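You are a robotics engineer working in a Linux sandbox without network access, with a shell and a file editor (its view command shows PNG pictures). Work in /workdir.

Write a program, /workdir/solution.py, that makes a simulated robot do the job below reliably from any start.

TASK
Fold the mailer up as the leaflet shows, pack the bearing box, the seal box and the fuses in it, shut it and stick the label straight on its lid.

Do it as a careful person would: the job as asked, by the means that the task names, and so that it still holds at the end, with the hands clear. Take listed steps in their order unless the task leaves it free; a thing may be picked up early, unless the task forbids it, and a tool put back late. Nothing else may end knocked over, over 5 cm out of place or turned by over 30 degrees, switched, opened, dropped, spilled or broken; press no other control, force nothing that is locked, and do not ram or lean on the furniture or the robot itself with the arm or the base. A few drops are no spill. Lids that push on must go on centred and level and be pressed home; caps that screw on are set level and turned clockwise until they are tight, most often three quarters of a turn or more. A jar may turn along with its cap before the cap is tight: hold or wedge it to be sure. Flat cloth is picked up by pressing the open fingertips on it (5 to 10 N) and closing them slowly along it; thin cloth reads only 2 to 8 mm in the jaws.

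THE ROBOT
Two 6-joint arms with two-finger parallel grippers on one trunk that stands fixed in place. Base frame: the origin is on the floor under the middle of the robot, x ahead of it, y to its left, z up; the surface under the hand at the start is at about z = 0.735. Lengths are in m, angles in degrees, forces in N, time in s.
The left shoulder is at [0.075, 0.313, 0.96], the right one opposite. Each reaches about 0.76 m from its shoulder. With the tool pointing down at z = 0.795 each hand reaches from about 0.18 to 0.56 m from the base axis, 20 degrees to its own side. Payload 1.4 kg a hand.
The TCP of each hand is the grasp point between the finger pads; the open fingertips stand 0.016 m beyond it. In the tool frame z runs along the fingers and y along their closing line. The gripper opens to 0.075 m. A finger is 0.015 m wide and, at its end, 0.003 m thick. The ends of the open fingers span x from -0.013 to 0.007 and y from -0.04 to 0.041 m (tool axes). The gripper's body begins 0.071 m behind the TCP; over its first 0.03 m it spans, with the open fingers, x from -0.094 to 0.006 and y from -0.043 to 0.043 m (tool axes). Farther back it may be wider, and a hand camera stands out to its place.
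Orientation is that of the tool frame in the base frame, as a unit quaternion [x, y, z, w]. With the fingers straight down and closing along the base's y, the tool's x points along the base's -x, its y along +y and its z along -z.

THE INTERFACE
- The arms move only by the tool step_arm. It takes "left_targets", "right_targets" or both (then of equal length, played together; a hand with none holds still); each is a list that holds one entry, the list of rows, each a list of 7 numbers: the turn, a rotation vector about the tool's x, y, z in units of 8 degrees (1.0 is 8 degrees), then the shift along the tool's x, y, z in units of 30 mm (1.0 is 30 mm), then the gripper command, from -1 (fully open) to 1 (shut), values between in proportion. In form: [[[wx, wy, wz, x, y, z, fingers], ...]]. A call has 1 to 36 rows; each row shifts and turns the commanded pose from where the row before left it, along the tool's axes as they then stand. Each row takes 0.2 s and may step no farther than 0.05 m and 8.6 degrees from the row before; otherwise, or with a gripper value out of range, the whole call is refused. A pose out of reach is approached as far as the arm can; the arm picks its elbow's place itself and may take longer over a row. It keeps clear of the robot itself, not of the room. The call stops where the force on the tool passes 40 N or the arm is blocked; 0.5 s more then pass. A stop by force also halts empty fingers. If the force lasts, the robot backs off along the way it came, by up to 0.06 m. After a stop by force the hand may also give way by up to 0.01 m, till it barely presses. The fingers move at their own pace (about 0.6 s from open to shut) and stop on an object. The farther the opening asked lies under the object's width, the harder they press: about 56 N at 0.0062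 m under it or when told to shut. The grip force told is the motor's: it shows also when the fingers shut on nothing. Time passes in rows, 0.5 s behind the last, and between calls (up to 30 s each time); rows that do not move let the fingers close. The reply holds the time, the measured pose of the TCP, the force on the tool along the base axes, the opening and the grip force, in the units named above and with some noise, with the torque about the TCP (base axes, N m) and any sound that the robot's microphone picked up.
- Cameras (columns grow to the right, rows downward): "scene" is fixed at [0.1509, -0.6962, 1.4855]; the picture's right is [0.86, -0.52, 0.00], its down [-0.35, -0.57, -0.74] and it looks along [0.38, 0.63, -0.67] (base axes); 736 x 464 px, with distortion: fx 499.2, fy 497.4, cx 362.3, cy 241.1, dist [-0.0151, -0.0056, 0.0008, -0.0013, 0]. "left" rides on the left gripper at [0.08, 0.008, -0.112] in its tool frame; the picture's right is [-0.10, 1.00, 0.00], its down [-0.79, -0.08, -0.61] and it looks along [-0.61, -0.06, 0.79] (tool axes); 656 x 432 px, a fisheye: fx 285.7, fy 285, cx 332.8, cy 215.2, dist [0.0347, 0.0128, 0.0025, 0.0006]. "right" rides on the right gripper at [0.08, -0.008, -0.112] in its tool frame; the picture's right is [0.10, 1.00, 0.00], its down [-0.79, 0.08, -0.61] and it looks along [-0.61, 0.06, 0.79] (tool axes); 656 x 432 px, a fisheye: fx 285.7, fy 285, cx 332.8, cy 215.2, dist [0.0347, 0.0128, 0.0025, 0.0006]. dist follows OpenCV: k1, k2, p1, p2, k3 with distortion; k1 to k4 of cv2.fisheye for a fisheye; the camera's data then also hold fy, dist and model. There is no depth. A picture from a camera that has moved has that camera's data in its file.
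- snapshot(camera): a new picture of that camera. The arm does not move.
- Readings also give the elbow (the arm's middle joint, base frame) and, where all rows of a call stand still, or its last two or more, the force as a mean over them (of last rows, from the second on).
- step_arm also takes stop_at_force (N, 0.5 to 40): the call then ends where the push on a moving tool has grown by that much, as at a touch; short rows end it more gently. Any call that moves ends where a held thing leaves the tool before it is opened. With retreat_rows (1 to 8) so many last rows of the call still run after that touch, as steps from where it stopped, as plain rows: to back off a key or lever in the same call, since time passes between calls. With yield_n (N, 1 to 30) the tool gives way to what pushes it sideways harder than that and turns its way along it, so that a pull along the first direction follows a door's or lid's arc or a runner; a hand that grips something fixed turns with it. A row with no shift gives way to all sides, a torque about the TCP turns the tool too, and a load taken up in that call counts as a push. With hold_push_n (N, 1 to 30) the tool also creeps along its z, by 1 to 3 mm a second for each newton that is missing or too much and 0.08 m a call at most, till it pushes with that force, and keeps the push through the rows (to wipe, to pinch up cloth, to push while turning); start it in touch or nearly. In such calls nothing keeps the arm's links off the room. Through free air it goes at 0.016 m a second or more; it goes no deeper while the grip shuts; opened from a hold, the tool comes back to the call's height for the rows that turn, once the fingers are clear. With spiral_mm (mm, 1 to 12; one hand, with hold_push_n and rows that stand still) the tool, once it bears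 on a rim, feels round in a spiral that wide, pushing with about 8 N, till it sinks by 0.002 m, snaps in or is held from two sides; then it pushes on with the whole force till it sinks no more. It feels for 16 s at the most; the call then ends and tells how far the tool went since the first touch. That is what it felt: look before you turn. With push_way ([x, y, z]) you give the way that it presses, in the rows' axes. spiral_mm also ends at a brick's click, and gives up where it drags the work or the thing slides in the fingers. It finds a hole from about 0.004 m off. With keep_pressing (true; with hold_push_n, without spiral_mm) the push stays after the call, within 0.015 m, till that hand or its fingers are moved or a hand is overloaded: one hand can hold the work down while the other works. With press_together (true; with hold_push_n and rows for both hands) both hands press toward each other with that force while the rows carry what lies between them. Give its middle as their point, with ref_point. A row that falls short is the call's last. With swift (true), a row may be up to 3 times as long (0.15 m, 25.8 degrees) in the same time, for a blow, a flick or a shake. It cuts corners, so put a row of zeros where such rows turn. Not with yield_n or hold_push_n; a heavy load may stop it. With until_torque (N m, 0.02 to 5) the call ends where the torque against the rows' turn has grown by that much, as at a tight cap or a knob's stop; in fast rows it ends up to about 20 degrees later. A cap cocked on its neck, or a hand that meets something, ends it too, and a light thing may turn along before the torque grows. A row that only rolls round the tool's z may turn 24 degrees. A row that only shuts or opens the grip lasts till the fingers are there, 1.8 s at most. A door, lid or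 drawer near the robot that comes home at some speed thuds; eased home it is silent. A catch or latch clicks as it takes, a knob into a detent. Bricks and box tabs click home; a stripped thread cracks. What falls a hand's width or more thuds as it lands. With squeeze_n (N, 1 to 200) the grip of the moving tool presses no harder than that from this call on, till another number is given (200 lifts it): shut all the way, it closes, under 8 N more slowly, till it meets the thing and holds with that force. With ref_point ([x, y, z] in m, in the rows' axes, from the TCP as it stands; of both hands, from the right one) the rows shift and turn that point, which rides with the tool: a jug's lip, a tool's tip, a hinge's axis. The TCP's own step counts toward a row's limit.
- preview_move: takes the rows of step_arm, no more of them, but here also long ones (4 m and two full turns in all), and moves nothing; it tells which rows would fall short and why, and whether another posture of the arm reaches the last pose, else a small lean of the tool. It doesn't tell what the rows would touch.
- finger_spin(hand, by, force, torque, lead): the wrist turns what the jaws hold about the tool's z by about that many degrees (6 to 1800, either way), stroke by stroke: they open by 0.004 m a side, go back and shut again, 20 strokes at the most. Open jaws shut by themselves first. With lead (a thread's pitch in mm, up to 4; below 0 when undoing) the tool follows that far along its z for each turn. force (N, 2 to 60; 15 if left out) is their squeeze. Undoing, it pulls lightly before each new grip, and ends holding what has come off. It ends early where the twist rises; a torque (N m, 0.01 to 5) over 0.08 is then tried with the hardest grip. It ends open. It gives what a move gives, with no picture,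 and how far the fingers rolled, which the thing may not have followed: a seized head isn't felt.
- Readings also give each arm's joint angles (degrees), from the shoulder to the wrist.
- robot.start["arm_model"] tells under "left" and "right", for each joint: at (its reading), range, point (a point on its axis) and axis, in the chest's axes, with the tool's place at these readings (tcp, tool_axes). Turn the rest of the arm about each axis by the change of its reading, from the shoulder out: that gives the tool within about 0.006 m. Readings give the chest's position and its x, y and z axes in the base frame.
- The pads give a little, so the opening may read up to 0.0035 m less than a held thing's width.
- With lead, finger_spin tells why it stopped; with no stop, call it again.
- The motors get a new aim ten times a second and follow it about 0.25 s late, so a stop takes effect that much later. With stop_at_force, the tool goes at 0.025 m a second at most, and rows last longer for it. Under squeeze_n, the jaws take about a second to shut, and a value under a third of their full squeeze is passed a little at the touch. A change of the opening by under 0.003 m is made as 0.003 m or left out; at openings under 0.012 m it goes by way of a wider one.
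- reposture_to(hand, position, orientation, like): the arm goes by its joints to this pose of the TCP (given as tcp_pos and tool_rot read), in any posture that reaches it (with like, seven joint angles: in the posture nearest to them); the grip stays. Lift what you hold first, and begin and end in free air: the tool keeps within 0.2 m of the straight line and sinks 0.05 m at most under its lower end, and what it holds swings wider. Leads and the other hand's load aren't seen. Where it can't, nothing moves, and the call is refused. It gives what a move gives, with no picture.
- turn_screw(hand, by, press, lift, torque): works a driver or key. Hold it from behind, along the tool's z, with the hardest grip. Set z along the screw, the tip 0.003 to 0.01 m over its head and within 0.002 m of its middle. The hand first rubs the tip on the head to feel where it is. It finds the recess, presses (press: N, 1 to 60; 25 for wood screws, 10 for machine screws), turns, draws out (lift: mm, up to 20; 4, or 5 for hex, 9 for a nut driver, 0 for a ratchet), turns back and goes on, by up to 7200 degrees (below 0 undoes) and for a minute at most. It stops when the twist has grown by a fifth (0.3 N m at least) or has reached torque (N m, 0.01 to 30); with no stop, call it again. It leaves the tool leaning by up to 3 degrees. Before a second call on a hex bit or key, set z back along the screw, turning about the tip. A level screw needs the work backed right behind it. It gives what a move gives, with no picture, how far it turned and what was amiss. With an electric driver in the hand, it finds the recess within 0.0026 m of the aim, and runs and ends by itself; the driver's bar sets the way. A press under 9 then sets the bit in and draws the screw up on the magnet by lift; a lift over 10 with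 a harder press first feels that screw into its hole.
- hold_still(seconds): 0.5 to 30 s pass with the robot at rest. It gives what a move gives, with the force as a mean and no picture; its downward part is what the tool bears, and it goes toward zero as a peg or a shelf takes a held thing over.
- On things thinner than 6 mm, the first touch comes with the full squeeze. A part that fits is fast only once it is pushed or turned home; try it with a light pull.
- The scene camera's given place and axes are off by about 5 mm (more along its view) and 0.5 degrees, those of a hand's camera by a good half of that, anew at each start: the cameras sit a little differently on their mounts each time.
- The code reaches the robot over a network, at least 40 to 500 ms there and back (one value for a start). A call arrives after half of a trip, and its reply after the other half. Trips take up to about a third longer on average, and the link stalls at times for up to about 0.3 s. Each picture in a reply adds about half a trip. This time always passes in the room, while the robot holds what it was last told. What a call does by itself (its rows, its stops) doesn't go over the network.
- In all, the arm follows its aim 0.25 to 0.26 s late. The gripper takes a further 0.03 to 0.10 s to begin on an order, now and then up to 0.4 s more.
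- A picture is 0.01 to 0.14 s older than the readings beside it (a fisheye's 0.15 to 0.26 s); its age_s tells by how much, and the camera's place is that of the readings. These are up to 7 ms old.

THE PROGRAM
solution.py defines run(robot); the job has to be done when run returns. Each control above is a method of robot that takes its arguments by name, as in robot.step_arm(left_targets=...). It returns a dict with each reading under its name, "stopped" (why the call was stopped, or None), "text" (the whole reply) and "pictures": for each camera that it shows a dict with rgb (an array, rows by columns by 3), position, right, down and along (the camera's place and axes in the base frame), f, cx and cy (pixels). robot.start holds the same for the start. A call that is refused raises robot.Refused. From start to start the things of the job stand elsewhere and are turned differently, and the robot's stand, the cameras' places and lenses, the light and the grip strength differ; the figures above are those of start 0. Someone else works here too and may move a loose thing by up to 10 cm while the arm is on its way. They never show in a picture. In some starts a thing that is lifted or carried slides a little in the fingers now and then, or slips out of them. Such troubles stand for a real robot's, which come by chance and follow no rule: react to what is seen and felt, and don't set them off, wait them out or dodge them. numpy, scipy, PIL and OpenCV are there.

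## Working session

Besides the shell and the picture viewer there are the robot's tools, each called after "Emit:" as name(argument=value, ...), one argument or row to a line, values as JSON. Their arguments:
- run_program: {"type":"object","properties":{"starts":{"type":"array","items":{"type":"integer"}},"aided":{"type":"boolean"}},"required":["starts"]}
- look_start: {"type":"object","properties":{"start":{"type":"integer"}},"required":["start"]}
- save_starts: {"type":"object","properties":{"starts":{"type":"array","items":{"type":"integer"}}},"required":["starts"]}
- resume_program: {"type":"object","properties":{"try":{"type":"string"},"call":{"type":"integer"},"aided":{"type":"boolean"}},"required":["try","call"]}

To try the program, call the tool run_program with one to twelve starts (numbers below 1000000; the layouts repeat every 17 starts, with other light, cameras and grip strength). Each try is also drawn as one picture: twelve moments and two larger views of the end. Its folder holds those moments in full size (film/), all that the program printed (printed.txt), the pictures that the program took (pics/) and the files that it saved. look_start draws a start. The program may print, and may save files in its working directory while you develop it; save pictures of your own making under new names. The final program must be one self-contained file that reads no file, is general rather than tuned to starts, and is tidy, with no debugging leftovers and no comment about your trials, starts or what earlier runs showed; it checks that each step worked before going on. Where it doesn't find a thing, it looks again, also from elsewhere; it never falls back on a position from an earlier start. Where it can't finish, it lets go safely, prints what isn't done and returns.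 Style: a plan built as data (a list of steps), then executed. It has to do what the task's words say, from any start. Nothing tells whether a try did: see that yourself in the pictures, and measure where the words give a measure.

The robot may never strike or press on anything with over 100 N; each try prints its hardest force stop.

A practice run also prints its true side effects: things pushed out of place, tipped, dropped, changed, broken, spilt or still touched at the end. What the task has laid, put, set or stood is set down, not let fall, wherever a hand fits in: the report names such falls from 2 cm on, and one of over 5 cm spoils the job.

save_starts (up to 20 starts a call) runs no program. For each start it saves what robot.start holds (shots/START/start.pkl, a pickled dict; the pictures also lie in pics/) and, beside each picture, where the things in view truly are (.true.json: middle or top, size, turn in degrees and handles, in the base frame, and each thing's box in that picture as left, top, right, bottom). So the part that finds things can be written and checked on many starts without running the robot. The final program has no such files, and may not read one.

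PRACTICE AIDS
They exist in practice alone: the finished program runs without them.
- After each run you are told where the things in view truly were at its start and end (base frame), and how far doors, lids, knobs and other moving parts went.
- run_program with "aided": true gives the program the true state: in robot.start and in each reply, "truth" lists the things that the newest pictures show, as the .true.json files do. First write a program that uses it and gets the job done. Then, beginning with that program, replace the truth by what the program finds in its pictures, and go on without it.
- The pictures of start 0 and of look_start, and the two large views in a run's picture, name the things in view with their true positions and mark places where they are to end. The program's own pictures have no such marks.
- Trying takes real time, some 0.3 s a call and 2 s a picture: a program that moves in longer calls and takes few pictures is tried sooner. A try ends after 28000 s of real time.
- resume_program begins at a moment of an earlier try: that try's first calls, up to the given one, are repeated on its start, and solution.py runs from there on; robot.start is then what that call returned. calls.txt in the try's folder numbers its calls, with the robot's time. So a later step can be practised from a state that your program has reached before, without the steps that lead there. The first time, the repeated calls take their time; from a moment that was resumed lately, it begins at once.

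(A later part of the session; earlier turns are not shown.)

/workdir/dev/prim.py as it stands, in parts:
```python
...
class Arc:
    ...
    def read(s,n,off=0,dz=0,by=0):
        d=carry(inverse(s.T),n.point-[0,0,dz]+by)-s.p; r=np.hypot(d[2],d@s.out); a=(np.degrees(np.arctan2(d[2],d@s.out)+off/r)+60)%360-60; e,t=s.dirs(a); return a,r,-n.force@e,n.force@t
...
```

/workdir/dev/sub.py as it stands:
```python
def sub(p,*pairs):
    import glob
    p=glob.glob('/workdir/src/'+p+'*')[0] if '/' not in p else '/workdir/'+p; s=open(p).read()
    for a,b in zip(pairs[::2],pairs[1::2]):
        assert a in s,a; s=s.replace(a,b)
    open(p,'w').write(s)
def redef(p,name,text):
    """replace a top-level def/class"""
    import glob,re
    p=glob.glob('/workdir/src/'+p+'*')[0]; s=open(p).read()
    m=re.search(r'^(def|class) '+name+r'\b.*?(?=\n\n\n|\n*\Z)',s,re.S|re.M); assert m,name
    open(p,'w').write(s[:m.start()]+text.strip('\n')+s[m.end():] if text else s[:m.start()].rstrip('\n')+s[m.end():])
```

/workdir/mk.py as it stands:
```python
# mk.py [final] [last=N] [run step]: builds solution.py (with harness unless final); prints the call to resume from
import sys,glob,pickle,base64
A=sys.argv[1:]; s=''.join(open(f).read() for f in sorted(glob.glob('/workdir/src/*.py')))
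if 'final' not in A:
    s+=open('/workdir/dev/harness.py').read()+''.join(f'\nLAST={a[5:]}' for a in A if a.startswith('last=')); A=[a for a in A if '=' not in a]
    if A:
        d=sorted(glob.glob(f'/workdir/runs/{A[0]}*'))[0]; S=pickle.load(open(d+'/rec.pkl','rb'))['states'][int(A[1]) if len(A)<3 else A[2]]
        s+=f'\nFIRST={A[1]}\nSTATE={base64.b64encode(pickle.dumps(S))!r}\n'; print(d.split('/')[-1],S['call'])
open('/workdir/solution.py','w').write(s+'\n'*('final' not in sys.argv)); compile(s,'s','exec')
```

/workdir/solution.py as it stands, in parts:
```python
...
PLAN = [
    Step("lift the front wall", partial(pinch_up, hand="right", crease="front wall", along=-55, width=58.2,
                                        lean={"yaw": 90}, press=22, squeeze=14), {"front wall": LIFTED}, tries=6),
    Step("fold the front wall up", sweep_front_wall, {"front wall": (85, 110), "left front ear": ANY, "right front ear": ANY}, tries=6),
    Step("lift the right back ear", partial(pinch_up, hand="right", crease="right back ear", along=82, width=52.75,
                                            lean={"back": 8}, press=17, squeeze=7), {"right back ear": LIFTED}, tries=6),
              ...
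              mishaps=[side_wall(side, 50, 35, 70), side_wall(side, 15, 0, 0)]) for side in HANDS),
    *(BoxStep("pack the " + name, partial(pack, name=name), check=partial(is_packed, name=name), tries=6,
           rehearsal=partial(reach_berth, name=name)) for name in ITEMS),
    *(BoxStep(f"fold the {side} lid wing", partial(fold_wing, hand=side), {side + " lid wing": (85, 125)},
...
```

```bash
cd /workdir && python - <<'E'
import sys; sys.path.insert(0,'dev')
from sub import sub
s=open('src/a_geom.py').read()
if not s.startswith('"""'):
    s='''"""Folds a card mailer, packs three items in it, shuts it and sticks the label on its lid.

The job is the list PLAN at the end of this file. After each step the cameras compare the mailer with a model of it,
and the step is done again if it has not worked. Lengths are in mm and angles in degrees; a hand's pose is that of
the point between its fingertips.
"""
'''+s
    open('src/a_geom.py','w').write(s)
sub('k_','''tries=6,
           rehearsal=partial(reach_berth''','''tries=6,
              rehearsal=partial(reach_berth''')
E
python mk.py final && wc solution.py && cp solution.py tmp/final_087.py && awk '{ if (length($0)>130) n++; if (length($0)>m) m=length($0)} END {print n, m}' solution.py; cat dev/harness.py
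```

```text
  2189  12682 105660 solution.py
27 144


# ======== dev harness (never part of the final file)
import pickle, time, traceback, builtins, base64
np.set_printoptions(precision=1,suppress=True,linewidth=200)
LOG=open('log.txt','w'); REC=dict(states={},pics=[],looks=[],calls=[])
def print(*a): builtins.print(*[re.sub('^[a-z ]+: ','!',x).replace('click, click','CLICKS') if isinstance(x,str) else x for x in a if not re.match('[a-z ]+: (stopped|a place was)',str(x))],file=LOG); LOG.flush()
def brief(l):
    for a,b in (('; the commanded.*',''),(' hand out of reach, approached as far as the arm can.*?\\(',' OOR('),("the arm would meet the robot's ",''),('stopped in row ','STOP r'),('the force on the tool passed its limit at ',''),(' \\(the readings are.*',''),('the arm was | hand| \\(hand on something outside\\)',''),('short by ','')): l=re.sub(a,b,l)
    return l[:70]
def short(n): return ''.join(w[0] for w in n.split())
def iv(v): return ','.join('%.0f'%(x+0.001) for x in v).replace('-0,','0,')
class Spy:
    def __init__(s,robot): s.robot=robot; s.start=robot.start; s.Refused=robot.Refused; s.calls=0; s.th={}; s.seen={}; s.note(robot.start); s.time=0
    def note(s,r):
        for t in r.get('truth',[]): s.th[t['name']]=t; s.seen[t['name']]=s.calls
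        REC['calls'].append((s.calls,r.get('truth',[])))
    def fresh(s,n=0): return {k:t for k,t in s.th.items() if s.seen[k]>=s.calls-n}
    def __getattr__(s,name):
        def call(**kw):
            s.calls+=1
            try: r=getattr(s.robot,name)(**kw); s.note(r)
            except s.Refused as e: print(f' >>[{s.calls}] REFUSED',name,str(e)[:80]); raise
            if name!='snapshot':
                s.time=r.get('time',0)
                for l in r['text'].split('\n'):
                    if not l.startswith(('time','left_','right_','chest','left joints','right joints','left force','right force','stops so far')): print(f' >>[{s.calls}]',brief(l))
            return r
        return call
def true_frame(t,a=90): return getattr(B,'off',np.eye(4))@pose(rot_z(t['yaw']+a),1000*np.array(t['centre']))
def versus(b,n,tol=4):
    th=b.robot.fresh(n); o=''
    if 'mailer' in th:
        D=inverse(b.mailer.frame)@true_frame(th['mailer']); e=[*D[:2,3],heading(D)]
        if max(abs(e[0]),abs(e[1]),2*abs(e[2]))>tol*0.9 or th['mailer']['tilt']>1: o+=f" M{iv(e)}"+f" t{th['mailer']['tilt']}"*(th['mailer']['tilt']>1)
    return o+''.join(f" {short(k[7:])}={t['now']:.0f}({b.mailer.folds[k[7:]]:.0f})" for k,t in th.items() if 'now' in t and k[7:] in CREASES and abs(t['now']-b.mailer.folds[k[7:]])>tol+3)
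def plain(t): return type(t).__name__,{k:v for k,v in vars(t).items() if k!='panels'}
def state_of(b): return dict(errors={h:a.errors for h,a in b.hands.arms.items()},mailer=plain(b.mailer),pieces={n:plain(p) for n,p in b.pieces.items()},call=b.robot.calls,
    hands={k:getattr(b.hands,k).copy() for k in ('command','angles','heading')},aims={h:tuple(a) for h,a in b.hands.aims.items()},
    rest={k:v for k,v in vars(b).items() if k not in ('robot','hands','mailer','pieces','pictures','chance','sightings','unseen')})
def restore(b,S):
    mk=lambda p:globals()[p[0]](**p[1]); b.robot.calls=S['call']
    for h in HANDS: b.hands.arms[h].errors=S['errors'][h]; b.hands.take_readings(h)
    b.mailer=mk(S['mailer']); b.pieces={n:mk(p) for n,p in S['pieces'].items()}; vars(b).update(S['rest'],unseen={})
def wrap(name,after,owner=None):
    f=getattr(owner,name) if owner else globals()[name]
    def g(*a,**k):
        before=state_of(B) if name in LOOKS else None
        try: r=f(*a,**k)
        except Trouble as e: r=e
        if before: REC['looks'].append(dict(before,name=name,args=[x for x in a[1:] if isinstance(x,(str,dict,list))],end=B.robot.calls,truth=B.robot.fresh(B.robot.calls-before['call']-1)))
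        after(r,*a,**k)
        if isinstance(r,Trouble): raise r
        return r
    setattr(owner,name,g) if owner else globals().update({name:g})
LOOKS=('inspect','glance','find_item','see_closely','is_labelled')
def said(tag,n):
    def after(r,*a,**k):
        o=versus(B,n)
        if tag=='glance' and 'PEEK' in globals(): develop(B,shoot(B,PEEK))
        if o or isinstance(r,Trouble): print(f'  {tag}[{B.robot.calls}]{o}')
    return after
def piece_vs(p):
    t=B.robot.th.get(p.name)
    if not t: return ' ?'
    D=inverse(p.frame)@true_frame(t,0); e=[*D[:2,3],D[2,3]-p.size[2]/2,(heading(D)+45)%90-45]
    return f' {short(p.name)}:{iv(e)}'+f" t{t['tilt']}"*(t['tilt']>3) if max(map(abs,e))>2.5 or t['tilt']>3 else ''
def saw(r,*a,**k):
    o=' FAIL' if isinstance(r,Trouble) else piece_vs(r)
    if o: print(f'  saw[{B.robot.calls}]{o}')
def played(r,H,tracks,**k):
    M=inverse(B.mailer.frame); o=f'    [{B.robot.calls}]'
    for h in tracks:
        n=H.state(h); o+=f" {h[0]}{iv(carry(M,n.point))} d{iv(M[:3,:3]@(n.point-H.aims[h].point))} F{iv(M[:3,:3]@n.force)} w{n.opening:.1f}"+f" R{(R:=np.linalg.norm(H.reply[h+'_ft_force'])):.0f}"*int(R>24)
    th=B.robot.fresh(); f=[x.name for x in traceback.extract_stack() if x.name not in ('g','played','move','lead','swing','braced')][-1]
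    print(o,f+versus(B,0))
def hook():
    wrap('inspect',said('insp',2)); wrap('glance',said('glance',0),Bench); wrap('find_item',saw); wrap('see_closely',saw); wrap('play',played,Hands)
    wrap('develop',lambda p,b,shot:REC['pics'].append(dict(call=b.robot.calls,name=shot.name,camera=p.camera,angles=shot.angles,mount=shot.mount,balls=np.float32(np.vstack([arm_balls(b.hands.arms[h],b.hands.link_angles(h),b.hands.opening(h)) for h in HANDS])))))
def where(b,n):
    t=b.robot.th.get(n); m=b.robot.th.get('mailer')
    if not t or not m: return ''
    D=inverse(true_frame(m))@true_frame(t); return f" {short(n)}@{iv([*D[:3,3],(heading(D)+90)%180-90])} t{t['tilt']}"
def run(robot):
    global B; B=b=Bench(Spy(robot)); hook(); k=first=globals().get('FIRST',0)
    try:
        if 'STATE' in globals(): restore(b,pickle.loads(base64.b64decode(STATE)))
        else:
            calibrate(b); o=versus(b,99,1); tm=b.robot.th.get('mailer'); tm=tm and on_table(true_frame(tm))
            if tm is not None: b.off=b.mailer.frame@inverse(tm)
            survey(b); z=[a.errors[17] for a in b.hands.arms.values()]; feel_table(b); o+=' dz'+iv(np.subtract([a.errors[17] for a in b.hands.arms.values()],z)); print(f'# survey[{b.robot.calls}]{o} edge {b.table_edge:.0f}'+''.join(piece_vs(p) for n,p in b.pieces.items() if n in (*ITEMS,'label')))
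        for k,step in list(enumerate(PLAN))[first:globals().get('LAST',99)+1]:
            REC['states'][k]=state_of(b); print(f'-{k}')
            carry_out(b,step); th=b.robot.th
            print(f"#{k}[{b.robot.calls}] @{iv([*b.mailer.frame[:2,3],heading(b.mailer.frame)])}",*[f"{short(n)}={th.get('mailer '+n,{}).get('now',-99):.0f}" for n in step.folds],''.join(where(b,n) for n in (*ITEMS,'label') if n in step.name))
        k='all'
    except Trouble as e: print('# STOPPED',e)
    except Exception: print('# CRASH',traceback.format_exc()[-700:])
    REC['states']['end']=state_of(b); pickle.dump(REC,open('rec.pkl','wb')); builtins.print('reached',k,'cpu %.0f'%time.process_time())
```

Emit:
run_program(
  starts=[100,101,102,103,104,105,106,107,108,109],
)

```text
start 100: the program ran to its end; ended at 1438 s after 610 calls; force stops 1, the hardest at 40 N; side effects: none; picture: runs/087_start100/film.png
truly, at the start (base frame, m): mailer middle [0.33, -0.163, 0.736], turned 21.0 degrees; bearing box middle [0.374, 0.251, 0.753], turned -47.0 degrees; mailer inside top [0.328, -0.16, 0.738], turned 21.0 degrees; seal box middle [0.448, 0.295, 0.758], turned -58.0 degrees; fuses middle [0.521, 0.34, 0.755], turned -48.0 degrees; label middle [0.351, -0.415, 0.81], turned -105.0 degrees; mailer back wall middle [0.298, -0.084, 0.736], turned to -0.0 degrees (shut 90.0, open 0.0); mailer left outer wall middle [0.216, -0.208, 0.736], turned to -0.0 degrees (shut 90.0, open 0.0); mailer front wall middle [0.361, -0.243, 0.736], turned to 0.0 degrees (shut 90.0, open 0.0); mailer left back ear middle [0.192, -0.127, 0.736], turned to 0.0 degrees (shut 90.0, open 0.0); mailer left wall top middle [0.186, -0.22, 0.736], turned to -0.0 degrees (shut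 90.0, open 0.0); mailer left front ear middle [0.254, -0.284, 0.736], turned to -0.0 degrees (shut 90.0, open 0.0); mailer right outer wall middle [0.444, -0.119, 0.736], turned to -0.0 degrees (shut 90.0, open 0.0); mailer lid middle [0.268, -0.006, 0.736], turned to -0.0 degrees (shut 90.0, open 0.0); mailer right back ear middle [0.406, -0.043, 0.736], turned to 0.0 degrees (shut 90.0, open 0.0); mailer left inner wall middle [0.156, -0.232, 0.736], turned to -0.0 degrees (shut 90.0, open 0.0)
truly, at the end (base frame, m): label middle [0.43, -0.059, 0.794], turned -82.0 degrees; label feeder middle [0.392, -0.426, 0.772], turned -105.0 degrees; spares board middle [0.45, 0.306, 0.739], turned -51.0 degrees; mailer left wall top middle [0.409, 0.029, 0.795], turned to 83.9 degrees (shut 90.0, open 0.0); mailer right wall top middle [0.434, -0.15, 0.795], turned to 85.4 degrees (shut 90.0, open 0.0); mailer left outer wall middle [0.409, 0.032, 0.766], turned to 89.5 degrees (shut 90.0, open 0.0); mailer right outer wall middle [0.435, -0.153, 0.766], turned to 89.5 degrees (shut 90.0, open 0.0); mailer left inner wall middle [0.41, 0.025, 0.767], turned to 95.3 degrees (shut 90.0, open 0.0); mailer right inner wall middle [0.434, -0.146, 0.767], turned to 93.8 degrees (shut 90.0, open 0.0); mailer right lid wing middle [0.433, -0.141, 0.771], turned to 93.8 degrees (shut 90.0, open 0.0); mailer lid middle [0.422, -0.061, 0.792], turned to 91.4 degrees (shut 90.0, open 0.0); mailer front wall middle [0.365, -0.069, 0.765], turned to 89.4 degrees (shut 90.0, open 0.0); mailer tuck flap middle [0.368, -0.068, 0.764], turned to 88.2 degrees (shut 90.0, open 0.0); mailer leaflet middle [0.747, -0.163, 0.868], turned -81.0 degrees
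truly, parts that move: mailer back wall turns from 90 (shut) to 0 (open) degrees: -0 at the start, -0 to 91.3 on the way, 91.1 at the end; mailer left outer wall turns from 90 (shut) to 0 (open) degrees: -0 at the start, -0 to 90.4 on the way, 89.5 at the end; mailer front wall turns from 90 (shut) to 0 (open) degrees: 0 at the start, 0 to 148.2 on the way, 89.4 at the end; mailer left back ear turns from 90 (shut) to 0 (open) degrees: 0 at the start, 0 to 169.8 on the way, 89.5 at the end; mailer left wall top turns from 90 (shut) to 0 (open) degrees: -0 at the start, -0 to 99.4 on the way, 83.9 at the end; mailer left front ear turns from 90 (shut) to 0 (open) degrees: -0 at the start, -33.5 to 164.9 on the way, 89.5 at the end; mailer right outer wall turns from 90 (shut) to 0 (open) degrees: -0 at the start, -0 to 90.4 on the way, 89.5 at the end; mailer lid turns from 90 (shut) to 0 (open) degrees: -0 at the start, -5 to 91.5 on the way, 91.4 at the end
pack the bearing box: stopped in row 6 (left hand): the held thing left the tool; the commanded pose is now the measured one

start 101: the program ran to its end; ended at 1484 s after 603 calls; force stops 0; side effects: none; picture: runs/087_start101/film.png
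truly, at the start (base frame, m): mailer middle [0.355, 0.048, 0.736], turned -73.0 degrees; bearing box middle [0.34, 0.42, 0.753], turned -120.0 degrees; mailer inside top [0.359, 0.049, 0.738], turned -73.0 degrees; seal box middle [0.404, 0.362, 0.758], turned -131.0 degrees; fuses middle [0.467, 0.304, 0.755], turned -121.0 degrees; label middle [0.427, -0.32, 0.81], turned -95.0 degrees; label feeder middle [0.47, -0.324, 0.772], turned -95.0 degrees; mailer left inner wall middle [0.299, 0.226, 0.736], turned to 0.0 degrees (shut 90.0, open 0.0); mailer left wall top middle [0.309, 0.196, 0.736], turned to 0.0 degrees (shut 90.0, open 0.0); mailer left outer wall middle [0.318, 0.165, 0.736], turned to -0.0 degrees (shut 90.0, open 0.0); mailer left front ear middle [0.24, 0.132, 0.736], turned to -0.0 degrees (shut 90.0, open 0.0); mailer left back ear middle [0.401, 0.182, 0.736], turned to 0.0 degrees (shut 90.0, open 0.0); spares board middle [0.404, 0.362, 0.739], turned -124.0 degrees; mailer left lid wing middle [0.487, 0.197, 0.736], turned to 0.0 degrees (shut 90.0, open 0.0); mailer right inner wall middle [0.41, -0.13, 0.736], turned to 0.0 degrees (shut 90.0, open 0.0); mailer front wall middle [0.273, 0.022, 0.736], turned to 0.0 degrees (shut 90.0, open 0.0)
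truly, at the end (base frame, m): label middle [0.393, -0.053, 0.794], turned -91.0 degrees; label feeder middle [0.47, -0.324, 0.772], turned -95.0 degrees; mailer right wall top middle [0.392, -0.145, 0.795], turned to 81.9 degrees (shut 90.0, open 0.0); mailer left wall top middle [0.391, 0.036, 0.795], turned to 77.0 degrees (shut 90.0, open 0.0); spares board middle [0.404, 0.362, 0.739], turned -124.0 degrees; mailer right outer wall middle [0.392, -0.148, 0.766], turned to 89.6 degrees (shut 90.0, open 0.0); mailer right inner wall middle [0.392, -0.141, 0.767], turned to 97.4 degrees (shut 90.0, open 0.0); mailer left outer wall middle [0.391, 0.039, 0.766], turned to 89.7 degrees (shut 90.0, open 0.0); mailer left inner wall middle [0.391, 0.032, 0.768], turned to 102.1 degrees (shut 90.0, open 0.0); mailer lid middle [0.392, -0.054, 0.792], turned to 91.2 degrees (shut 90.0, open 0.0); mailer front wall middle [0.335, -0.055, 0.765], turned to 89.2 degrees (shut 90.0, open 0.0); mailer tuck flap middle [0.338, -0.055, 0.764], turned to 88.4 degrees (shut 90.0, open 0.0)
truly, parts that move: mailer left inner wall turns from 90 (shut) to 0 (open) degrees: 0 at the start, 0 to 109.7 on the way, 102.1 at the end; mailer left wall top turns from 90 (shut) to 0 (open) degrees: 0 at the start, 0 to 80.7 on the way, 77 at the end; mailer left outer wall turns from 90 (shut) to 0 (open) degrees: -0 at the start, -0 to 90.4 on the way, 89.7 at the end; mailer left front ear turns from 90 (shut) to 0 (open) degrees: -0 at the start, -34.6 to 162.3 on the way, 89.5 at the end; mailer left back ear turns from 90 (shut) to 0 (open) degrees: 0 at the start, 0 to 166.3 on the way, 89.5 at the end; mailer left lid wing turns from 90 (shut) to 0 (open) degrees: 0 at the start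, -3.9 to 172 on the way, 94.8 at the end; mailer right inner wall turns from 90 (shut) to 0 (open) degrees: 0 at the start, 0 to 99.6 on the way, 97.4 at the end; mailer front wall turns from 90 (shut) to 0 (open) degrees: 0 at the start, 0 to 148.5 on the way, 89.2 at the end

start 102: the program ran to its end; ended at 1341 s after 515 calls; force stops 0; side effects: none; picture: runs/087_start102/film.png
truly, at the start (base frame, m): mailer middle [0.364, -0.08, 0.736], turned -92.0 degrees; bearing box middle [0.63, 0.273, 0.753], turned 65.0 degrees; mailer inside top [0.368, -0.08, 0.738], turned -92.0 degrees; seal box middle [0.562, 0.324, 0.758], turned 54.0 degrees; fuses middle [0.493, 0.375, 0.755], turned 64.0 degrees; label middle [0.409, -0.417, 0.81], turned -79.0 degrees; mailer front wall middle [0.279, -0.077, 0.736], turned to 0.0 degrees (shut 90.0, open 0.0); mailer right front ear middle [0.276, -0.192, 0.736], turned to -0.0 degrees (shut 90.0, open 0.0); mailer left front ear middle [0.283, 0.038, 0.736], turned to -0.0 degrees (shut 90.0, open 0.0); mailer right outer wall middle [0.36, -0.202, 0.736], turned to -0.0 degrees (shut 90.0, open 0.0); mailer left outer wall middle [0.368, 0.042, 0.736], turned to -0.0 degrees (shut 90.0, open 0.0); mailer right wall top middle [0.358, -0.235, 0.736], turned to 0.0 degrees (shut 90.0, open 0.0); mailer left wall top middle [0.369, 0.075, 0.736], turned to 0.0 degrees (shut 90.0, open 0.0); mailer back wall middle [0.449, -0.083, 0.736], turned to -0.0 degrees (shut 90.0, open 0.0); mailer right inner wall middle [0.357, -0.267, 0.736], turned to 0.0 degrees (shut 90.0, open 0.0); mailer left inner wall middle [0.37, 0.107, 0.736], turned to 0.0 degrees (shut 90.0, open 0.0)
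truly, at the end (base frame, m): label middle [0.401, -0.049, 0.794], turned -83.0 degrees; label feeder middle [0.451, -0.409, 0.772], turned -79.0 degrees; mailer right wall top middle [0.41, -0.138, 0.795], turned to 81.3 degrees (shut 90.0, open 0.0); mailer left wall top middle [0.388, 0.041, 0.795], turned to 81.4 degrees (shut 90.0, open 0.0); mailer right outer wall middle [0.411, -0.141, 0.766], turned to 89.6 degrees (shut 90.0, open 0.0); mailer left outer wall middle [0.387, 0.044, 0.766], turned to 89.6 degrees (shut 90.0, open 0.0); mailer right inner wall middle [0.41, -0.134, 0.767], turned to 97.9 degrees (shut 90.0, open 0.0); mailer left inner wall middle [0.388, 0.037, 0.767], turned to 97.8 degrees (shut 90.0, open 0.0); spares board middle [0.562, 0.324, 0.739], turned 61.0 degrees; mailer lid middle [0.399, -0.048, 0.792], turned to 91.2 degrees (shut 90.0, open 0.0); mailer front wall middle [0.343, -0.056, 0.765], turned to 89.2 degrees (shut 90.0, open 0.0); mailer tuck flap middle [0.346, -0.055, 0.764], turned to 88.3 degrees (shut 90.0, open 0.0); mailer back wall middle [0.455, -0.041, 0.766], turned to 91.2 degrees (shut 90.0, open 0.0)
truly, parts that move: mailer front wall turns from 90 (shut) to 0 (open) degrees: 0 at the start, 0 to 155.3 on the way, 89.2 at the end; mailer right front ear turns from 90 (shut) to 0 (open) degrees: -0 at the start, -59.5 to 155.5 on the way, 89.5 at the end; mailer left front ear turns from 90 (shut) to 0 (open) degrees: -0 at the start, -59.5 to 169 on the way, 89.5 at the end; mailer right outer wall turns from 90 (shut) to 0 (open) degrees: -0 at the start, -0 to 90.4 on the way, 89.6 at the end; mailer left outer wall turns from 90 (shut) to 0 (open) degrees: -0 at the start, -0 to 90.4 on the way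, 89.6 at the end; mailer right wall top turns from 90 (shut) to 0 (open) degrees: 0 at the start, 0 to 99.3 on the way, 81.3 at the end; mailer left wall top turns from 90 (shut) to 0 (open) degrees: 0 at the start, 0 to 98.8 on the way, 81.4 at the end; mailer back wall turns from 90 (shut) to 0 (open) degrees: -0 at the start, -0.1 to 91.3 on the way, 91.2 at the end

start 103: the program ran to its end; ended at 1226 s after 536 calls; force stops 0; side effects: none; picture: runs/087_start103/film.png
truly, at the start (base frame, m): mailer middle [0.297, -0.127, 0.736], turned -89.0 degrees; bearing box middle [0.47, 0.339, 0.753], turned -153.0 degrees; mailer inside top [0.301, -0.127, 0.738], turned -89.0 degrees; seal box middle [0.492, 0.256, 0.758], turned -164.0 degrees; fuses middle [0.514, 0.173, 0.755], turned -154.0 degrees; label middle [0.333, -0.483, 0.81], turned -59.0 degrees; mailer back wall middle [0.382, -0.125, 0.736], turned to -0.0 degrees (shut 90.0, open 0.0); mailer front wall middle [0.212, -0.129, 0.736], turned to 0.0 degrees (shut 90.0, open 0.0); mailer left outer wall middle [0.294, -0.005, 0.736], turned to -0.0 degrees (shut 90.0, open 0.0); mailer left back ear middle [0.378, -0.01, 0.736], turned to 0.0 degrees (shut 90.0, open 0.0); mailer left front ear middle [0.21, -0.014, 0.736], turned to -0.0 degrees (shut 90.0, open 0.0); mailer left wall top middle [0.293, 0.028, 0.736], turned to 0.0 degrees (shut 90.0, open 0.0); mailer right outer wall middle [0.3, -0.25, 0.736], turned to -0.0 degrees (shut 90.0, open 0.0); mailer right back ear middle [0.384, -0.24, 0.736], turned to 0.0 degrees (shut 90.0, open 0.0); mailer lid middle [0.466, -0.123, 0.736], turned to -0.0 degrees (shut 90.0, open 0.0); mailer right front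 ear middle [0.215, -0.244, 0.736], turned to -0.0 degrees (shut 90.0, open 0.0)
truly, at the end (base frame, m): label middle [0.393, -0.057, 0.794], turned -85.0 degrees; label feeder middle [0.37, -0.46, 0.772], turned -59.0 degrees; mailer left wall top middle [0.384, 0.037, 0.795], turned to 81.9 degrees (shut 90.0, open 0.0); mailer right wall top middle [0.401, -0.142, 0.795], turned to 81.6 degrees (shut 90.0, open 0.0); spares board middle [0.492, 0.256, 0.739], turned -157.0 degrees; mailer left outer wall middle [0.384, 0.041, 0.766], turned to 89.6 degrees (shut 90.0, open 0.0); mailer right outer wall middle [0.401, -0.146, 0.766], turned to 89.6 degrees (shut 90.0, open 0.0); mailer left inner wall middle [0.384, 0.034, 0.767], turned to 97.4 degrees (shut 90.0, open 0.0); mailer right inner wall middle [0.4, -0.138, 0.767], turned to 97.6 degrees (shut 90.0, open 0.0); mailer left lid wing middle [0.385, 0.028, 0.771], turned to 93.9 degrees (shut 90.0, open 0.0); mailer lid middle [0.393, -0.052, 0.792], turned to 91.3 degrees (shut 90.0, open 0.0); mailer front wall middle [0.336, -0.058, 0.765], turned to 89.4 degrees (shut 90.0, open 0.0); mailer tuck flap middle [0.339, -0.057, 0.764], turned to 88.2 degrees (shut 90.0, open 0.0); mailer back wall middle [0.448, -0.047, 0.766], turned to 91.1 degrees (shut 90.0, open 0.0); mailer leaflet middle [0.744, -0.163, 0.868], turned -103.0 degrees
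truly, parts that move: mailer back wall turns from 90 (shut) to 0 (open) degrees: -0 at the start, -0 to 91.3 on the way, 91.1 at the end; mailer front wall turns from 90 (shut) to 0 (open) degrees: 0 at the start, 0 to 156.3 on the way, 89.4 at the end; mailer left outer wall turns from 90 (shut) to 0 (open) degrees: -0 at the start, -0 to 90.4 on the way, 89.6 at the end; mailer left back ear turns from 90 (shut) to 0 (open) degrees: 0 at the start, 0 to 165.9 on the way, 89.5 at the end; mailer left front ear turns from 90 (shut) to 0 (open) degrees: -0 at the start, -62.5 to 167.6 on the way, 89.5 at the end; mailer left wall top turns from 90 (shut) to 0 (open) degrees: 0 at the start, 0 to 98.8 on the way, 81.9 at the end; mailer right outer wall turns from 90 (shut) to 0 (open) degrees: -0 at the start, -0 to 90.4 on the way, 89.6 at the end; mailer right back ear turns from 90 (shut) to 0 (open) degrees: 0 at the start, -0.1 to 158.9 on the way, 89.5 at the end

start 104: the program ran to its end; ended at 1534 s after 660 calls; force stops 0; side effects: none; picture: runs/087_start104/film.png
truly, at the start (base frame, m): mailer middle [0.222, -0.179, 0.736], turned -77.0 degrees; bearing box middle [0.447, 0.289, 0.753], turned 157.0 degrees; mailer inside top [0.226, -0.178, 0.738], turned -77.0 degrees; seal box middle [0.398, 0.219, 0.758], turned 146.0 degrees; fuses middle [0.349, 0.148, 0.755], turned 156.0 degrees; label middle [0.309, -0.473, 0.81], turned -59.0 degrees; mailer right back ear middle [0.33, -0.272, 0.736], turned to 0.0 degrees (shut 90.0, open 0.0); mailer back wall middle [0.306, -0.16, 0.736], turned to -0.0 degrees (shut 90.0, open 0.0); mailer right lid wing middle [0.411, -0.241, 0.736], turned to 0.0 degrees (shut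 90.0, open 0.0); mailer lid middle [0.387, -0.141, 0.736], turned to -0.0 degrees (shut 90.0, open 0.0); mailer right outer wall middle [0.25, -0.298, 0.736], turned to -0.0 degrees (shut 90.0, open 0.0); mailer right wall top middle [0.257, -0.33, 0.736], turned to 0.0 degrees (shut 90.0, open 0.0); mailer right inner wall middle [0.264, -0.361, 0.736], turned to 0.0 degrees (shut 90.0, open 0.0); mailer left back ear middle [0.278, -0.048, 0.736], turned to 0.0 degrees (shut 90.0, open 0.0); mailer left inner wall middle [0.18, 0.003, 0.736], turned to 0.0 degrees (shut 90.0, open 0.0); mailer tuck flap middle [0.465, -0.123, 0.736], turned to -0.0 degrees (shut 90.0, open 0.0)
truly, at the end (base frame, m): label middle [0.403, -0.054, 0.794], turned -85.0 degrees; spares board middle [0.398, 0.22, 0.739], turned 153.0 degrees; label feeder middle [0.345, -0.451, 0.772], turned -59.0 degrees; mailer left wall top middle [0.391, 0.043, 0.795], turned to 81.6 degrees (shut 90.0, open 0.0); mailer right wall top middle [0.408, -0.137, 0.795], turned to 81.8 degrees (shut 90.0, open 0.0); mailer left outer wall middle [0.391, 0.046, 0.766], turned to 89.6 degrees (shut 90.0, open 0.0); mailer left inner wall middle [0.392, 0.039, 0.767], turned to 97.6 degrees (shut 90.0, open 0.0); mailer right outer wall middle [0.408, -0.14, 0.766], turned to 89.6 degrees (shut 90.0, open 0.0); mailer right inner wall middle [0.407, -0.133, 0.767], turned to 97.4 degrees (shut 90.0, open 0.0); mailer lid middle [0.4, -0.047, 0.792], turned to 91.3 degrees (shut 90.0, open 0.0); mailer front wall middle [0.343, -0.052, 0.765], turned to 89.3 degrees (shut 90.0, open 0.0); mailer tuck flap middle [0.346, -0.052, 0.764], turned to 88.3 degrees (shut 90.0, open 0.0); mailer back wall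 middle [0.455, -0.042, 0.766], turned to 91.1 degrees (shut 90.0, open 0.0); mailer leaflet middle [0.71, -0.037, 0.868], turned -74.0 degrees
truly, parts that move: mailer right back ear turns from 90 (shut) to 0 (open) degrees: 0 at the start, -0.1 to 154.6 on the way, 89.5 at the end; mailer back wall turns from 90 (shut) to 0 (open) degrees: -0 at the start, -0 to 92 on the way, 91.1 at the end; mailer right lid wing turns from 90 (shut) to 0 (open) degrees: 0 at the start, -0.1 to 172 on the way, 92.5 at the end; mailer lid turns from 90 (shut) to 0 (open) degrees: -0 at the start, -4.9 to 91.5 on the way, 91.3 at the end; mailer right outer wall turns from 90 (shut) to 0 (open) degrees: -0 at the start, -0 to 90.4 on the way, 89.6 at the end; mailer right wall top turns from 90 (shut) to 0 (open) degrees: 0 at the start, 0 to 98.7 on the way, 81.8 at the end; mailer right inner wall turns from 90 (shut) to 0 (open) degrees: 0 at the start, 0 to 107.3 on the way, 97.4 at the end; mailer left back ear turns from 90 (shut) to 0 (open) degrees: 0 at the start, 0 to 164.7 on the way, 89.5 at the end

start 105: the program ran to its end; ended at 1402 s after 582 calls; force stops 0; side effects: none; picture: runs/087_start105/film.png
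truly, at the start (base frame, m): mailer middle [0.344, -0.024, 0.736], turned -75.0 degrees; bearing box middle [0.376, 0.42, 0.753], turned -172.0 degrees; mailer inside top [0.348, -0.023, 0.738], turned -75.0 degrees; seal box middle [0.37, 0.334, 0.758], turned 177.0 degrees; fuses middle [0.364, 0.249, 0.755], turned -173.0 degrees; label middle [0.329, -0.431, 0.81], turned -91.0 degrees; mailer front wall middle [0.262, -0.046, 0.736], turned to 0.0 degrees (shut 90.0, open 0.0); mailer right front ear middle [0.292, -0.157, 0.736], turned to -0.0 degrees (shut 90.0, open 0.0); mailer right outer wall middle [0.375, -0.143, 0.736], turned to -0.0 degrees (shut 90.0, open 0.0); spares board middle [0.37, 0.334, 0.739], turned -176.0 degrees; mailer left inner wall middle [0.296, 0.156, 0.736], turned to 0.0 degrees (shut 90.0, open 0.0); mailer right wall top middle [0.384, -0.174, 0.736], turned to 0.0 degrees (shut 90.0, open 0.0); mailer left wall top middle [0.304, 0.126, 0.736], turned to 0.0 degrees (shut 90.0, open 0.0); mailer left front ear middle [0.233, 0.065, 0.736], turned to -0.0 degrees (shut 90.0, open 0.0); mailer right inner wall middle [0.392, -0.205, 0.736], turned to 0.0 degrees (shut 90.0, open 0.0); mailer back wall middle [0.427, -0.002, 0.736], turned to -0.0 degrees (shut 90.0, open 0.0)
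truly, at the end (base frame, m): label middle [0.401, -0.05, 0.794], turned -88.0 degrees; label feeder middle [0.372, -0.431, 0.772], turned -90.0 degrees; spares board middle [0.369, 0.335, 0.739], turned -176.0 degrees; mailer right wall top middle [0.405, -0.14, 0.795], turned to 81.2 degrees (shut 90.0, open 0.0); mailer left wall top middle [0.398, 0.04, 0.795], turned to 77.4 degrees (shut 90.0, open 0.0); mailer right outer wall middle [0.405, -0.144, 0.766], turned to 89.6 degrees (shut 90.0, open 0.0); mailer left outer wall middle [0.398, 0.043, 0.766], turned to 89.7 degrees (shut 90.0, open 0.0); mailer right inner wall middle [0.405, -0.136, 0.767], turned to 98.0 degrees (shut 90.0, open 0.0); mailer left inner wall middle [0.398, 0.036, 0.767], turned to 101.7 degrees (shut 90.0, open 0.0); mailer lid middle [0.402, -0.05, 0.792], turned to 91.2 degrees (shut 90.0, open 0.0); mailer front wall middle [0.345, -0.052, 0.765], turned to 89.2 degrees (shut 90.0, open 0.0); mailer tuck flap middle [0.348, -0.052, 0.764], turned to 88.4 degrees (shut 90.0, open 0.0); mailer back wall middle [0.457, -0.048, 0.766], turned to 91.2 degrees (shut 90.0, open 0.0); mailer leaflet middle [0.746, 0.006, 0.868], turned -94.0 degrees
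truly, parts that move: mailer front wall turns from 90 (shut) to 0 (open) degrees: 0 at the start, 0 to 150.6 on the way, 89.2 at the end; mailer right front ear turns from 90 (shut) to 0 (open) degrees: -0 at the start, -42.9 to 156.7 on the way, 89.5 at the end; mailer right outer wall turns from 90 (shut) to 0 (open) degrees: -0 at the start, -0 to 90.4 on the way, 89.6 at the end; mailer left inner wall turns from 90 (shut) to 0 (open) degrees: 0 at the start, 0 to 109.4 on the way, 101.7 at the end; mailer right wall top turns from 90 (shut) to 0 (open) degrees: 0 at the start, 0 to 98.7 on the way, 81.2 at the end; mailer left wall top turns from 90 (shut) to 0 (open) degrees: 0 at the start, 0 to 80.7 on the way, 77.4 at the end; mailer left front ear turns from 90 (shut) to 0 (open) degrees: -0 at the start, -42.9 to 164.3 on the way, 89.5 at the end; mailer right inner wall turns from 90 (shut) to 0 (open) degrees: 0 at the start, 0 to 98.9 on the way, 98 at the end

start 106: the program ran to its end; ended at 1465 s after 551 calls; force stops 0; side effects: none; picture: runs/087_start106/film.png
truly, at the start (base frame, m): mailer middle [0.356, -0.02, 0.736], turned -53.0 degrees; bearing box middle [0.319, 0.258, 0.753], turned -60.0 degrees; mailer inside top [0.359, -0.017, 0.738], turned -53.0 degrees; seal box middle [0.401, 0.284, 0.758], turned -71.0 degrees; fuses middle [0.483, 0.31, 0.755], turned -61.0 degrees; label middle [0.398, -0.488, 0.81], turned -67.0 degrees; mailer front wall middle [0.288, -0.071, 0.736], turned to 0.0 degrees (shut 90.0, open 0.0); mailer left front ear middle [0.22, 0.021, 0.736], turned to -0.0 degrees (shut 90.0, open 0.0); mailer right front ear middle [0.358, -0.162, 0.736], turned to -0.0 degrees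 (shut 90.0, open 0.0); mailer left outer wall middle [0.282, 0.078, 0.736], turned to -0.0 degrees (shut 90.0, open 0.0); mailer right outer wall middle [0.43, -0.117, 0.736], turned to -0.0 degrees (shut 90.0, open 0.0); mailer left wall top middle [0.263, 0.104, 0.736], turned to 0.0 degrees (shut 90.0, open 0.0); mailer right wall top middle [0.449, -0.143, 0.736], turned to 0.0 degrees (shut 90.0, open 0.0); mailer back wall middle [0.424, 0.032, 0.736], turned to -0.0 degrees (shut 90.0, open 0.0); mailer left inner wall middle [0.244, 0.129, 0.736], turned to 0.0 degrees (shut 90.0, open 0.0); mailer right inner wall middle [0.468, -0.169, 0.736], turned to 0.0 degrees (shut 90.0, open 0.0)
truly, at the end (base frame, m): label middle [0.419, -0.047, 0.794], turned -80.0 degrees; spares board middle [0.401, 0.284, 0.739], turned -64.0 degrees; mailer left wall top middle [0.396, 0.045, 0.795], turned to 84.1 degrees (shut 90.0, open 0.0); label feeder middle [0.437, -0.471, 0.772], turned -67.0 degrees; mailer right wall top middle [0.426, -0.133, 0.795], turned to 81.7 degrees (shut 90.0, open 0.0); mailer left outer wall middle [0.396, 0.049, 0.766], turned to 89.5 degrees (shut 90.0, open 0.0); mailer right outer wall middle [0.426, -0.136, 0.766], turned to 89.6 degrees (shut 90.0, open 0.0); mailer left inner wall middle [0.397, 0.042, 0.767], turned to 95.1 degrees (shut 90.0, open 0.0); mailer right inner wall middle [0.425, -0.129, 0.767], turned to 97.6 degrees (shut 90.0, open 0.0); mailer right lid wing middle [0.425, -0.123, 0.771], turned to 94.2 degrees (shut 90.0, open 0.0); mailer lid middle [0.412, -0.044, 0.792], turned to 91.4 degrees (shut 90.0, open 0.0); mailer front wall middle [0.355, -0.053, 0.765], turned to 89.4 degrees (shut 90.0, open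 0.0); mailer tuck flap middle [0.358, -0.052, 0.764], turned to 88.2 degrees (shut 90.0, open 0.0); mailer back wall middle [0.466, -0.035, 0.766], turned to 91.0 degrees (shut 90.0, open 0.0)
truly, parts that move: mailer front wall turns from 90 (shut) to 0 (open) degrees: 0 at the start, 0 to 152.2 on the way, 89.4 at the end; mailer left front ear turns from 90 (shut) to 0 (open) degrees: -0 at the start, -48.8 to 166.2 on the way, 89.5 at the end; mailer right front ear turns from 90 (shut) to 0 (open) degrees: -0 at the start, -48.8 to 156.6 on the way, 89.5 at the end; mailer left outer wall turns from 90 (shut) to 0 (open) degrees: -0 at the start, -0 to 90.4 on the way, 89.5 at the end; mailer right outer wall turns from 90 (shut) to 0 (open) degrees: -0 at the start, -0 to 90.4 on the way, 89.6 at the end; mailer left wall top turns from 90 (shut) to 0 (open) degrees: 0 at the start, 0 to 97.8 on the way, 84.1 at the end; mailer right wall top turns from 90 (shut) to 0 (open) degrees: 0 at the start, 0 to 99.3 on the way, 81.7 at the end; mailer back wall turns from 90 (shut) to 0 (open) degrees: -0 at the start, -0 to 91.4 on the way, 91 at the end
pack the fuses: the fuses has moved

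start 107: the program ran to its end; ended at 1422 s after 604 calls; force stops 0; side effects: none; picture: runs/087_start107/film.png
truly, at the start (base frame, m): mailer middle [0.444, -0.109, 0.736], turned -116.0 degrees; bearing box middle [0.471, 0.217, 0.753], turned -2.0 degrees; mailer inside top [0.448, -0.111, 0.738], turned -116.0 degrees; seal box middle [0.491, 0.3, 0.758], turned -13.0 degrees; fuses middle [0.512, 0.384, 0.755], turned -3.0 degrees; label middle [0.482, -0.345, 0.81], turned -122.0 degrees; mailer front wall middle [0.367, -0.072, 0.736], turned to 0.0 degrees (shut 90.0, open 0.0); mailer right front ear middle [0.318, -0.175, 0.736], turned to -0.0 degrees (shut 90.0, open 0.0); mailer left front ear middle [0.418, 0.031, 0.736], turned to -0.0 degrees (shut 90.0, open 0.0); spares board middle [0.491, 0.3, 0.739], turned -6.0 degrees; mailer right outer wall middle [0.39, -0.219, 0.736], turned to -0.0 degrees (shut 90.0, open 0.0); mailer right wall top middle [0.376, -0.248, 0.736], turned to 0.0 degrees (shut 90.0, open 0.0); mailer left outer wall middle [0.498, 0.001, 0.736], turned to -0.0 degrees (shut 90.0, open 0.0); mailer right inner wall middle [0.362, -0.277, 0.736], turned to 0.0 degrees (shut 90.0, open 0.0); mailer back wall middle [0.521, -0.146, 0.736], turned to -0.0 degrees (shut 90.0, open 0.0); mailer left wall top middle [0.512, 0.03, 0.736], turned to 0.0 degrees (shut 90.0, open 0.0)
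truly, at the end (base frame, m): label middle [0.412, -0.043, 0.794], turned -83.0 degrees; label feeder middle [0.518, -0.368, 0.772], turned -122.0 degrees; mailer left wall top middle [0.398, 0.044, 0.795], turned to 83.9 degrees (shut 90.0, open 0.0); mailer right wall top middle [0.424, -0.134, 0.795], turned to 82.2 degrees (shut 90.0, open 0.0); spares board middle [0.491, 0.3, 0.739], turned -6.0 degrees; mailer left outer wall middle [0.398, 0.048, 0.766], turned to 89.5 degrees (shut 90.0, open 0.0); mailer right outer wall middle [0.424, -0.137, 0.766], turned to 89.6 degrees (shut 90.0, open 0.0); mailer left inner wall middle [0.399, 0.041, 0.767], turned to 95.3 degrees (shut 90.0, open 0.0); mailer right inner wall middle [0.423, -0.13, 0.767], turned to 97.0 degrees (shut 90.0, open 0.0); mailer right lid wing middle [0.423, -0.125, 0.771], turned to 93.7 degrees (shut 90.0, open 0.0); mailer lid middle [0.412, -0.045, 0.792], turned to 91.4 degrees (shut 90.0, open 0.0); mailer front wall middle [0.355, -0.053, 0.765], turned to 89.4 degrees (shut 90.0, open 0.0); mailer tuck flap middle [0.358, -0.052, 0.764], turned to 88.1 degrees (shut 90.0, open 0.0); mailer back wall middle [0.466, -0.037, 0.766], turned to 91.0 degrees (shut 90.0, open 0.0)
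truly, parts that move: mailer front wall turns from 90 (shut) to 0 (open) degrees: 0 at the start, 0 to 158.4 on the way, 89.4 at the end; mailer right front ear turns from 90 (shut) to 0 (open) degrees: -0 at the start, -69.9 to 157.3 on the way, 89.5 at the end; mailer left front ear turns from 90 (shut) to 0 (open) degrees: -0 at the start, -69.9 to 170.4 on the way, 89.5 at the end; mailer right outer wall turns from 90 (shut) to 0 (open) degrees: -0 at the start, -0 to 90.4 on the way, 89.6 at the end; mailer right wall top turns from 90 (shut) to 0 (open) degrees: 0 at the start, 0 to 99.1 on the way, 82.2 at the end; mailer left outer wall turns from 90 (shut) to 0 (open) degrees: -0 at the start, -0 to 90.4 on the way, 89.5 at the end; mailer right inner wall turns from 90 (shut) to 0 (open) degrees: 0 at the start, 0 to 109.2 on the way, 97 at the end; mailer back wall turns from 90 (shut) to 0 (open) degrees: -0 at the start, -0 to 92.2 on the way, 91 at the end

start 108: the program ran to its end; ended at 1280 s after 534 calls; force stops 0; side effects: none; picture: runs/087_start108/film.png
truly, at the start (base frame, m): mailer middle [0.439, -0.142, 0.736], turned -107.0 degrees; bearing box middle [0.41, 0.249, 0.753], turned -31.0 degrees; mailer inside top [0.443, -0.143, 0.738], turned -107.0 degrees; seal box middle [0.469, 0.312, 0.758], turned -42.0 degrees; fuses middle [0.527, 0.375, 0.755], turned -32.0 degrees; label middle [0.411, -0.443, 0.81], turned -107.0 degrees; label feeder middle [0.452, -0.455, 0.772], turned -107.0 degrees; mailer right inner wall middle [0.385, -0.321, 0.736], turned to 0.0 degrees (shut 90.0, open 0.0); mailer right wall top middle [0.394, -0.291, 0.736], turned to 0.0 degrees (shut 90.0, open 0.0);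 spares board middle [0.469, 0.312, 0.739], turned -35.0 degrees; mailer right front ear middle [0.325, -0.228, 0.736], turned to -0.0 degrees (shut 90.0, open 0.0); mailer right outer wall middle [0.404, -0.26, 0.736], turned to -0.0 degrees (shut 90.0, open 0.0); mailer right back ear middle [0.487, -0.276, 0.736], turned to 0.0 degrees (shut 90.0, open 0.0); mailer right lid wing middle [0.572, -0.29, 0.736], turned to 0.0 degrees (shut 90.0, open 0.0); mailer front wall middle [0.357, -0.118, 0.736], turned to 0.0 degrees (shut 90.0, open 0.0)
truly, at the end (base frame, m): label middle [0.401, -0.05, 0.794], turned -84.0 degrees; label feeder middle [0.452, -0.455, 0.772], turned -107.0 degrees; mailer left wall top middle [0.393, 0.039, 0.795], turned to 81.9 degrees (shut 90.0, open 0.0); mailer right wall top middle [0.411, -0.141, 0.795], turned to 81.0 degrees (shut 90.0, open 0.0); spares board middle [0.469, 0.312, 0.739], turned -35.0 degrees; mailer left outer wall middle [0.392, 0.042, 0.766], turned to 89.6 degrees (shut 90.0, open 0.0); mailer right outer wall middle [0.411, -0.144, 0.766], turned to 89.6 degrees (shut 90.0, open 0.0); mailer left inner wall middle [0.393, 0.035, 0.767], turned to 97.3 degrees (shut 90.0, open 0.0); mailer right inner wall middle [0.411, -0.137, 0.767], turned to 98.2 degrees (shut 90.0, open 0.0); mailer lid middle [0.402, -0.051, 0.792], turned to 91.3 degrees (shut 90.0, open 0.0); mailer front wall middle [0.345, -0.057, 0.765], turned to 89.3 degrees (shut 90.0, open 0.0); mailer tuck flap middle [0.348, -0.056, 0.764], turned to 88.3 degrees (shut 90.0, open 0.0); mailer back wall middle [0.458, -0.045, 0.766], turned to 91.1 degrees (shut 90.0, open 0.0)
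truly, parts that move: mailer right inner wall turns from 90 (shut) to 0 (open) degrees: 0 at the start, 0 to 98.8 on the way, 98.2 at the end; mailer right wall top turns from 90 (shut) to 0 (open) degrees: 0 at the start, 0 to 99.4 on the way, 81 at the end; mailer right front ear turns from 90 (shut) to 0 (open) degrees: -0 at the start, -46.9 to 155.5 on the way, 89.5 at the end; mailer right outer wall turns from 90 (shut) to 0 (open) degrees: -0 at the start, -0 to 90.4 on the way, 89.6 at the end; mailer right back ear turns from 90 (shut) to 0 (open) degrees: 0 at the start, 0 to 156 on the way, 89.5 at the end; mailer right lid wing turns from 90 (shut) to 0 (open) degrees: 0 at the start, -0.2 to 172 on the way, 94.2 at the end; mailer front wall turns from 90 (shut) to 0 (open) degrees: 0 at the start, -0.1 to 151.7 on the way, 89.3 at the end; mailer left inner wall turns from 90 (shut) to 0 (open) degrees: 0 at the start, 0 to 99.5 on the way, 97.3 at the end

start 109: the program ran to its end; ended at 1410 s after 591 calls; force stops 1, the hardest at 40 N; side effects: none; picture: runs/087_start109/film.png
truly, at the start (base frame, m): mailer middle [0.343, 0.021, 0.736], turned -64.0 degrees; bearing box middle [0.547, 0.353, 0.753], turned 85.0 degrees; mailer inside top [0.347, 0.023, 0.738], turned -64.0 degrees; seal box middle [0.465, 0.377, 0.758], turned 74.0 degrees; fuses middle [0.383, 0.402, 0.755], turned 84.0 degrees; label middle [0.422, -0.311, 0.81], turned -98.0 degrees; mailer front wall middle [0.266, -0.016, 0.736], turned to 0.0 degrees (shut 90.0, open 0.0); mailer right front ear middle [0.318, -0.119, 0.736], turned to -0.0 degrees (shut 90.0, open 0.0); spares board middle [0.465, 0.377, 0.739], turned 81.0 degrees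; mailer left front ear middle [0.217, 0.087, 0.736], turned to -0.0 degrees (shut 90.0, open 0.0); mailer right outer wall middle [0.397, -0.089, 0.736], turned to -0.0 degrees (shut 90.0, open 0.0); mailer left back ear middle [0.368, 0.161, 0.736], turned to 0.0 degrees (shut 90.0, open 0.0); mailer left inner wall middle [0.261, 0.189, 0.736], turned to 0.0 degrees (shut 90.0, open 0.0); mailer left lid wing middle [0.45, 0.189, 0.736], turned to 0.0 degrees (shut 90.0, open 0.0); mailer right wall top middle [0.411, -0.118, 0.736], turned to 0.0 degrees (shut 90.0, open 0.0); mailer left outer wall middle [0.289, 0.131, 0.736], turned to -0.0 degrees (shut 90.0, open 0.0)
truly, at the end (base frame, m): label middle [0.397, -0.038, 0.794], turned -82.0 degrees; label feeder middle [0.465, -0.317, 0.772], turned -98.0 degrees; mailer left wall top middle [0.385, 0.053, 0.795], turned to 81.4 degrees (shut 90.0, open 0.0); mailer right wall top middle [0.408, -0.126, 0.795], turned to 80.9 degrees (shut 90.0, open 0.0); mailer left outer wall middle [0.385, 0.056, 0.766], turned to 89.6 degrees (shut 90.0, open 0.0); mailer left inner wall middle [0.386, 0.049, 0.767], turned to 97.8 degrees (shut 90.0, open 0.0); mailer right outer wall middle [0.409, -0.129, 0.766], turned to 89.6 degrees (shut 90.0, open 0.0); mailer right inner wall middle [0.408, -0.122, 0.767], turned to 98.3 degrees (shut 90.0, open 0.0); spares board middle [0.465, 0.377, 0.739], turned 81.0 degrees; mailer lid middle [0.397, -0.036, 0.792], turned to 91.2 degrees (shut 90.0, open 0.0); mailer front wall middle [0.34, -0.044, 0.765], turned to 89.2 degrees (shut 90.0, open 0.0); mailer tuck flap middle [0.343, -0.043, 0.764], turned to 88.4 degrees (shut 90.0, open 0.0); mailer back wall middle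 [0.452, -0.029, 0.766], turned to 91.2 degrees (shut 90.0, open 0.0); mailer leaflet middle [0.742, 0.002, 0.868], turned -108.0 degrees
truly, parts that move: mailer front wall turns from 90 (shut) to 0 (open) degrees: 0 at the start, 0 to 152.8 on the way, 89.2 at the end; mailer right front ear turns from 90 (shut) to 0 (open) degrees: -0 at the start, -50.6 to 155.5 on the way, 89.5 at the end; mailer left front ear turns from 90 (shut) to 0 (open) degrees: -0 at the start, -50.6 to 162.8 on the way, 89.5 at the end; mailer right outer wall turns from 90 (shut) to 0 (open) degrees: -0 at the start, -0 to 90.4 on the way, 89.6 at the end; mailer left back ear turns from 90 (shut) to 0 (open) degrees: 0 at the start, 0 to 165.9 on the way, 89.5 at the end; mailer left inner wall turns from 90 (shut) to 0 (open) degrees: 0 at the start, 0 to 109.2 on the way, 97.8 at the end; mailer left lid wing turns from 90 (shut) to 0 (open) degrees: 0 at the start, -4.1 to 172 on the way, 93 at the end; mailer right wall top turns from 90 (shut) to 0 (open) degrees: 0 at the start, 0 to 98.9 on the way, 80.9 at the end
```

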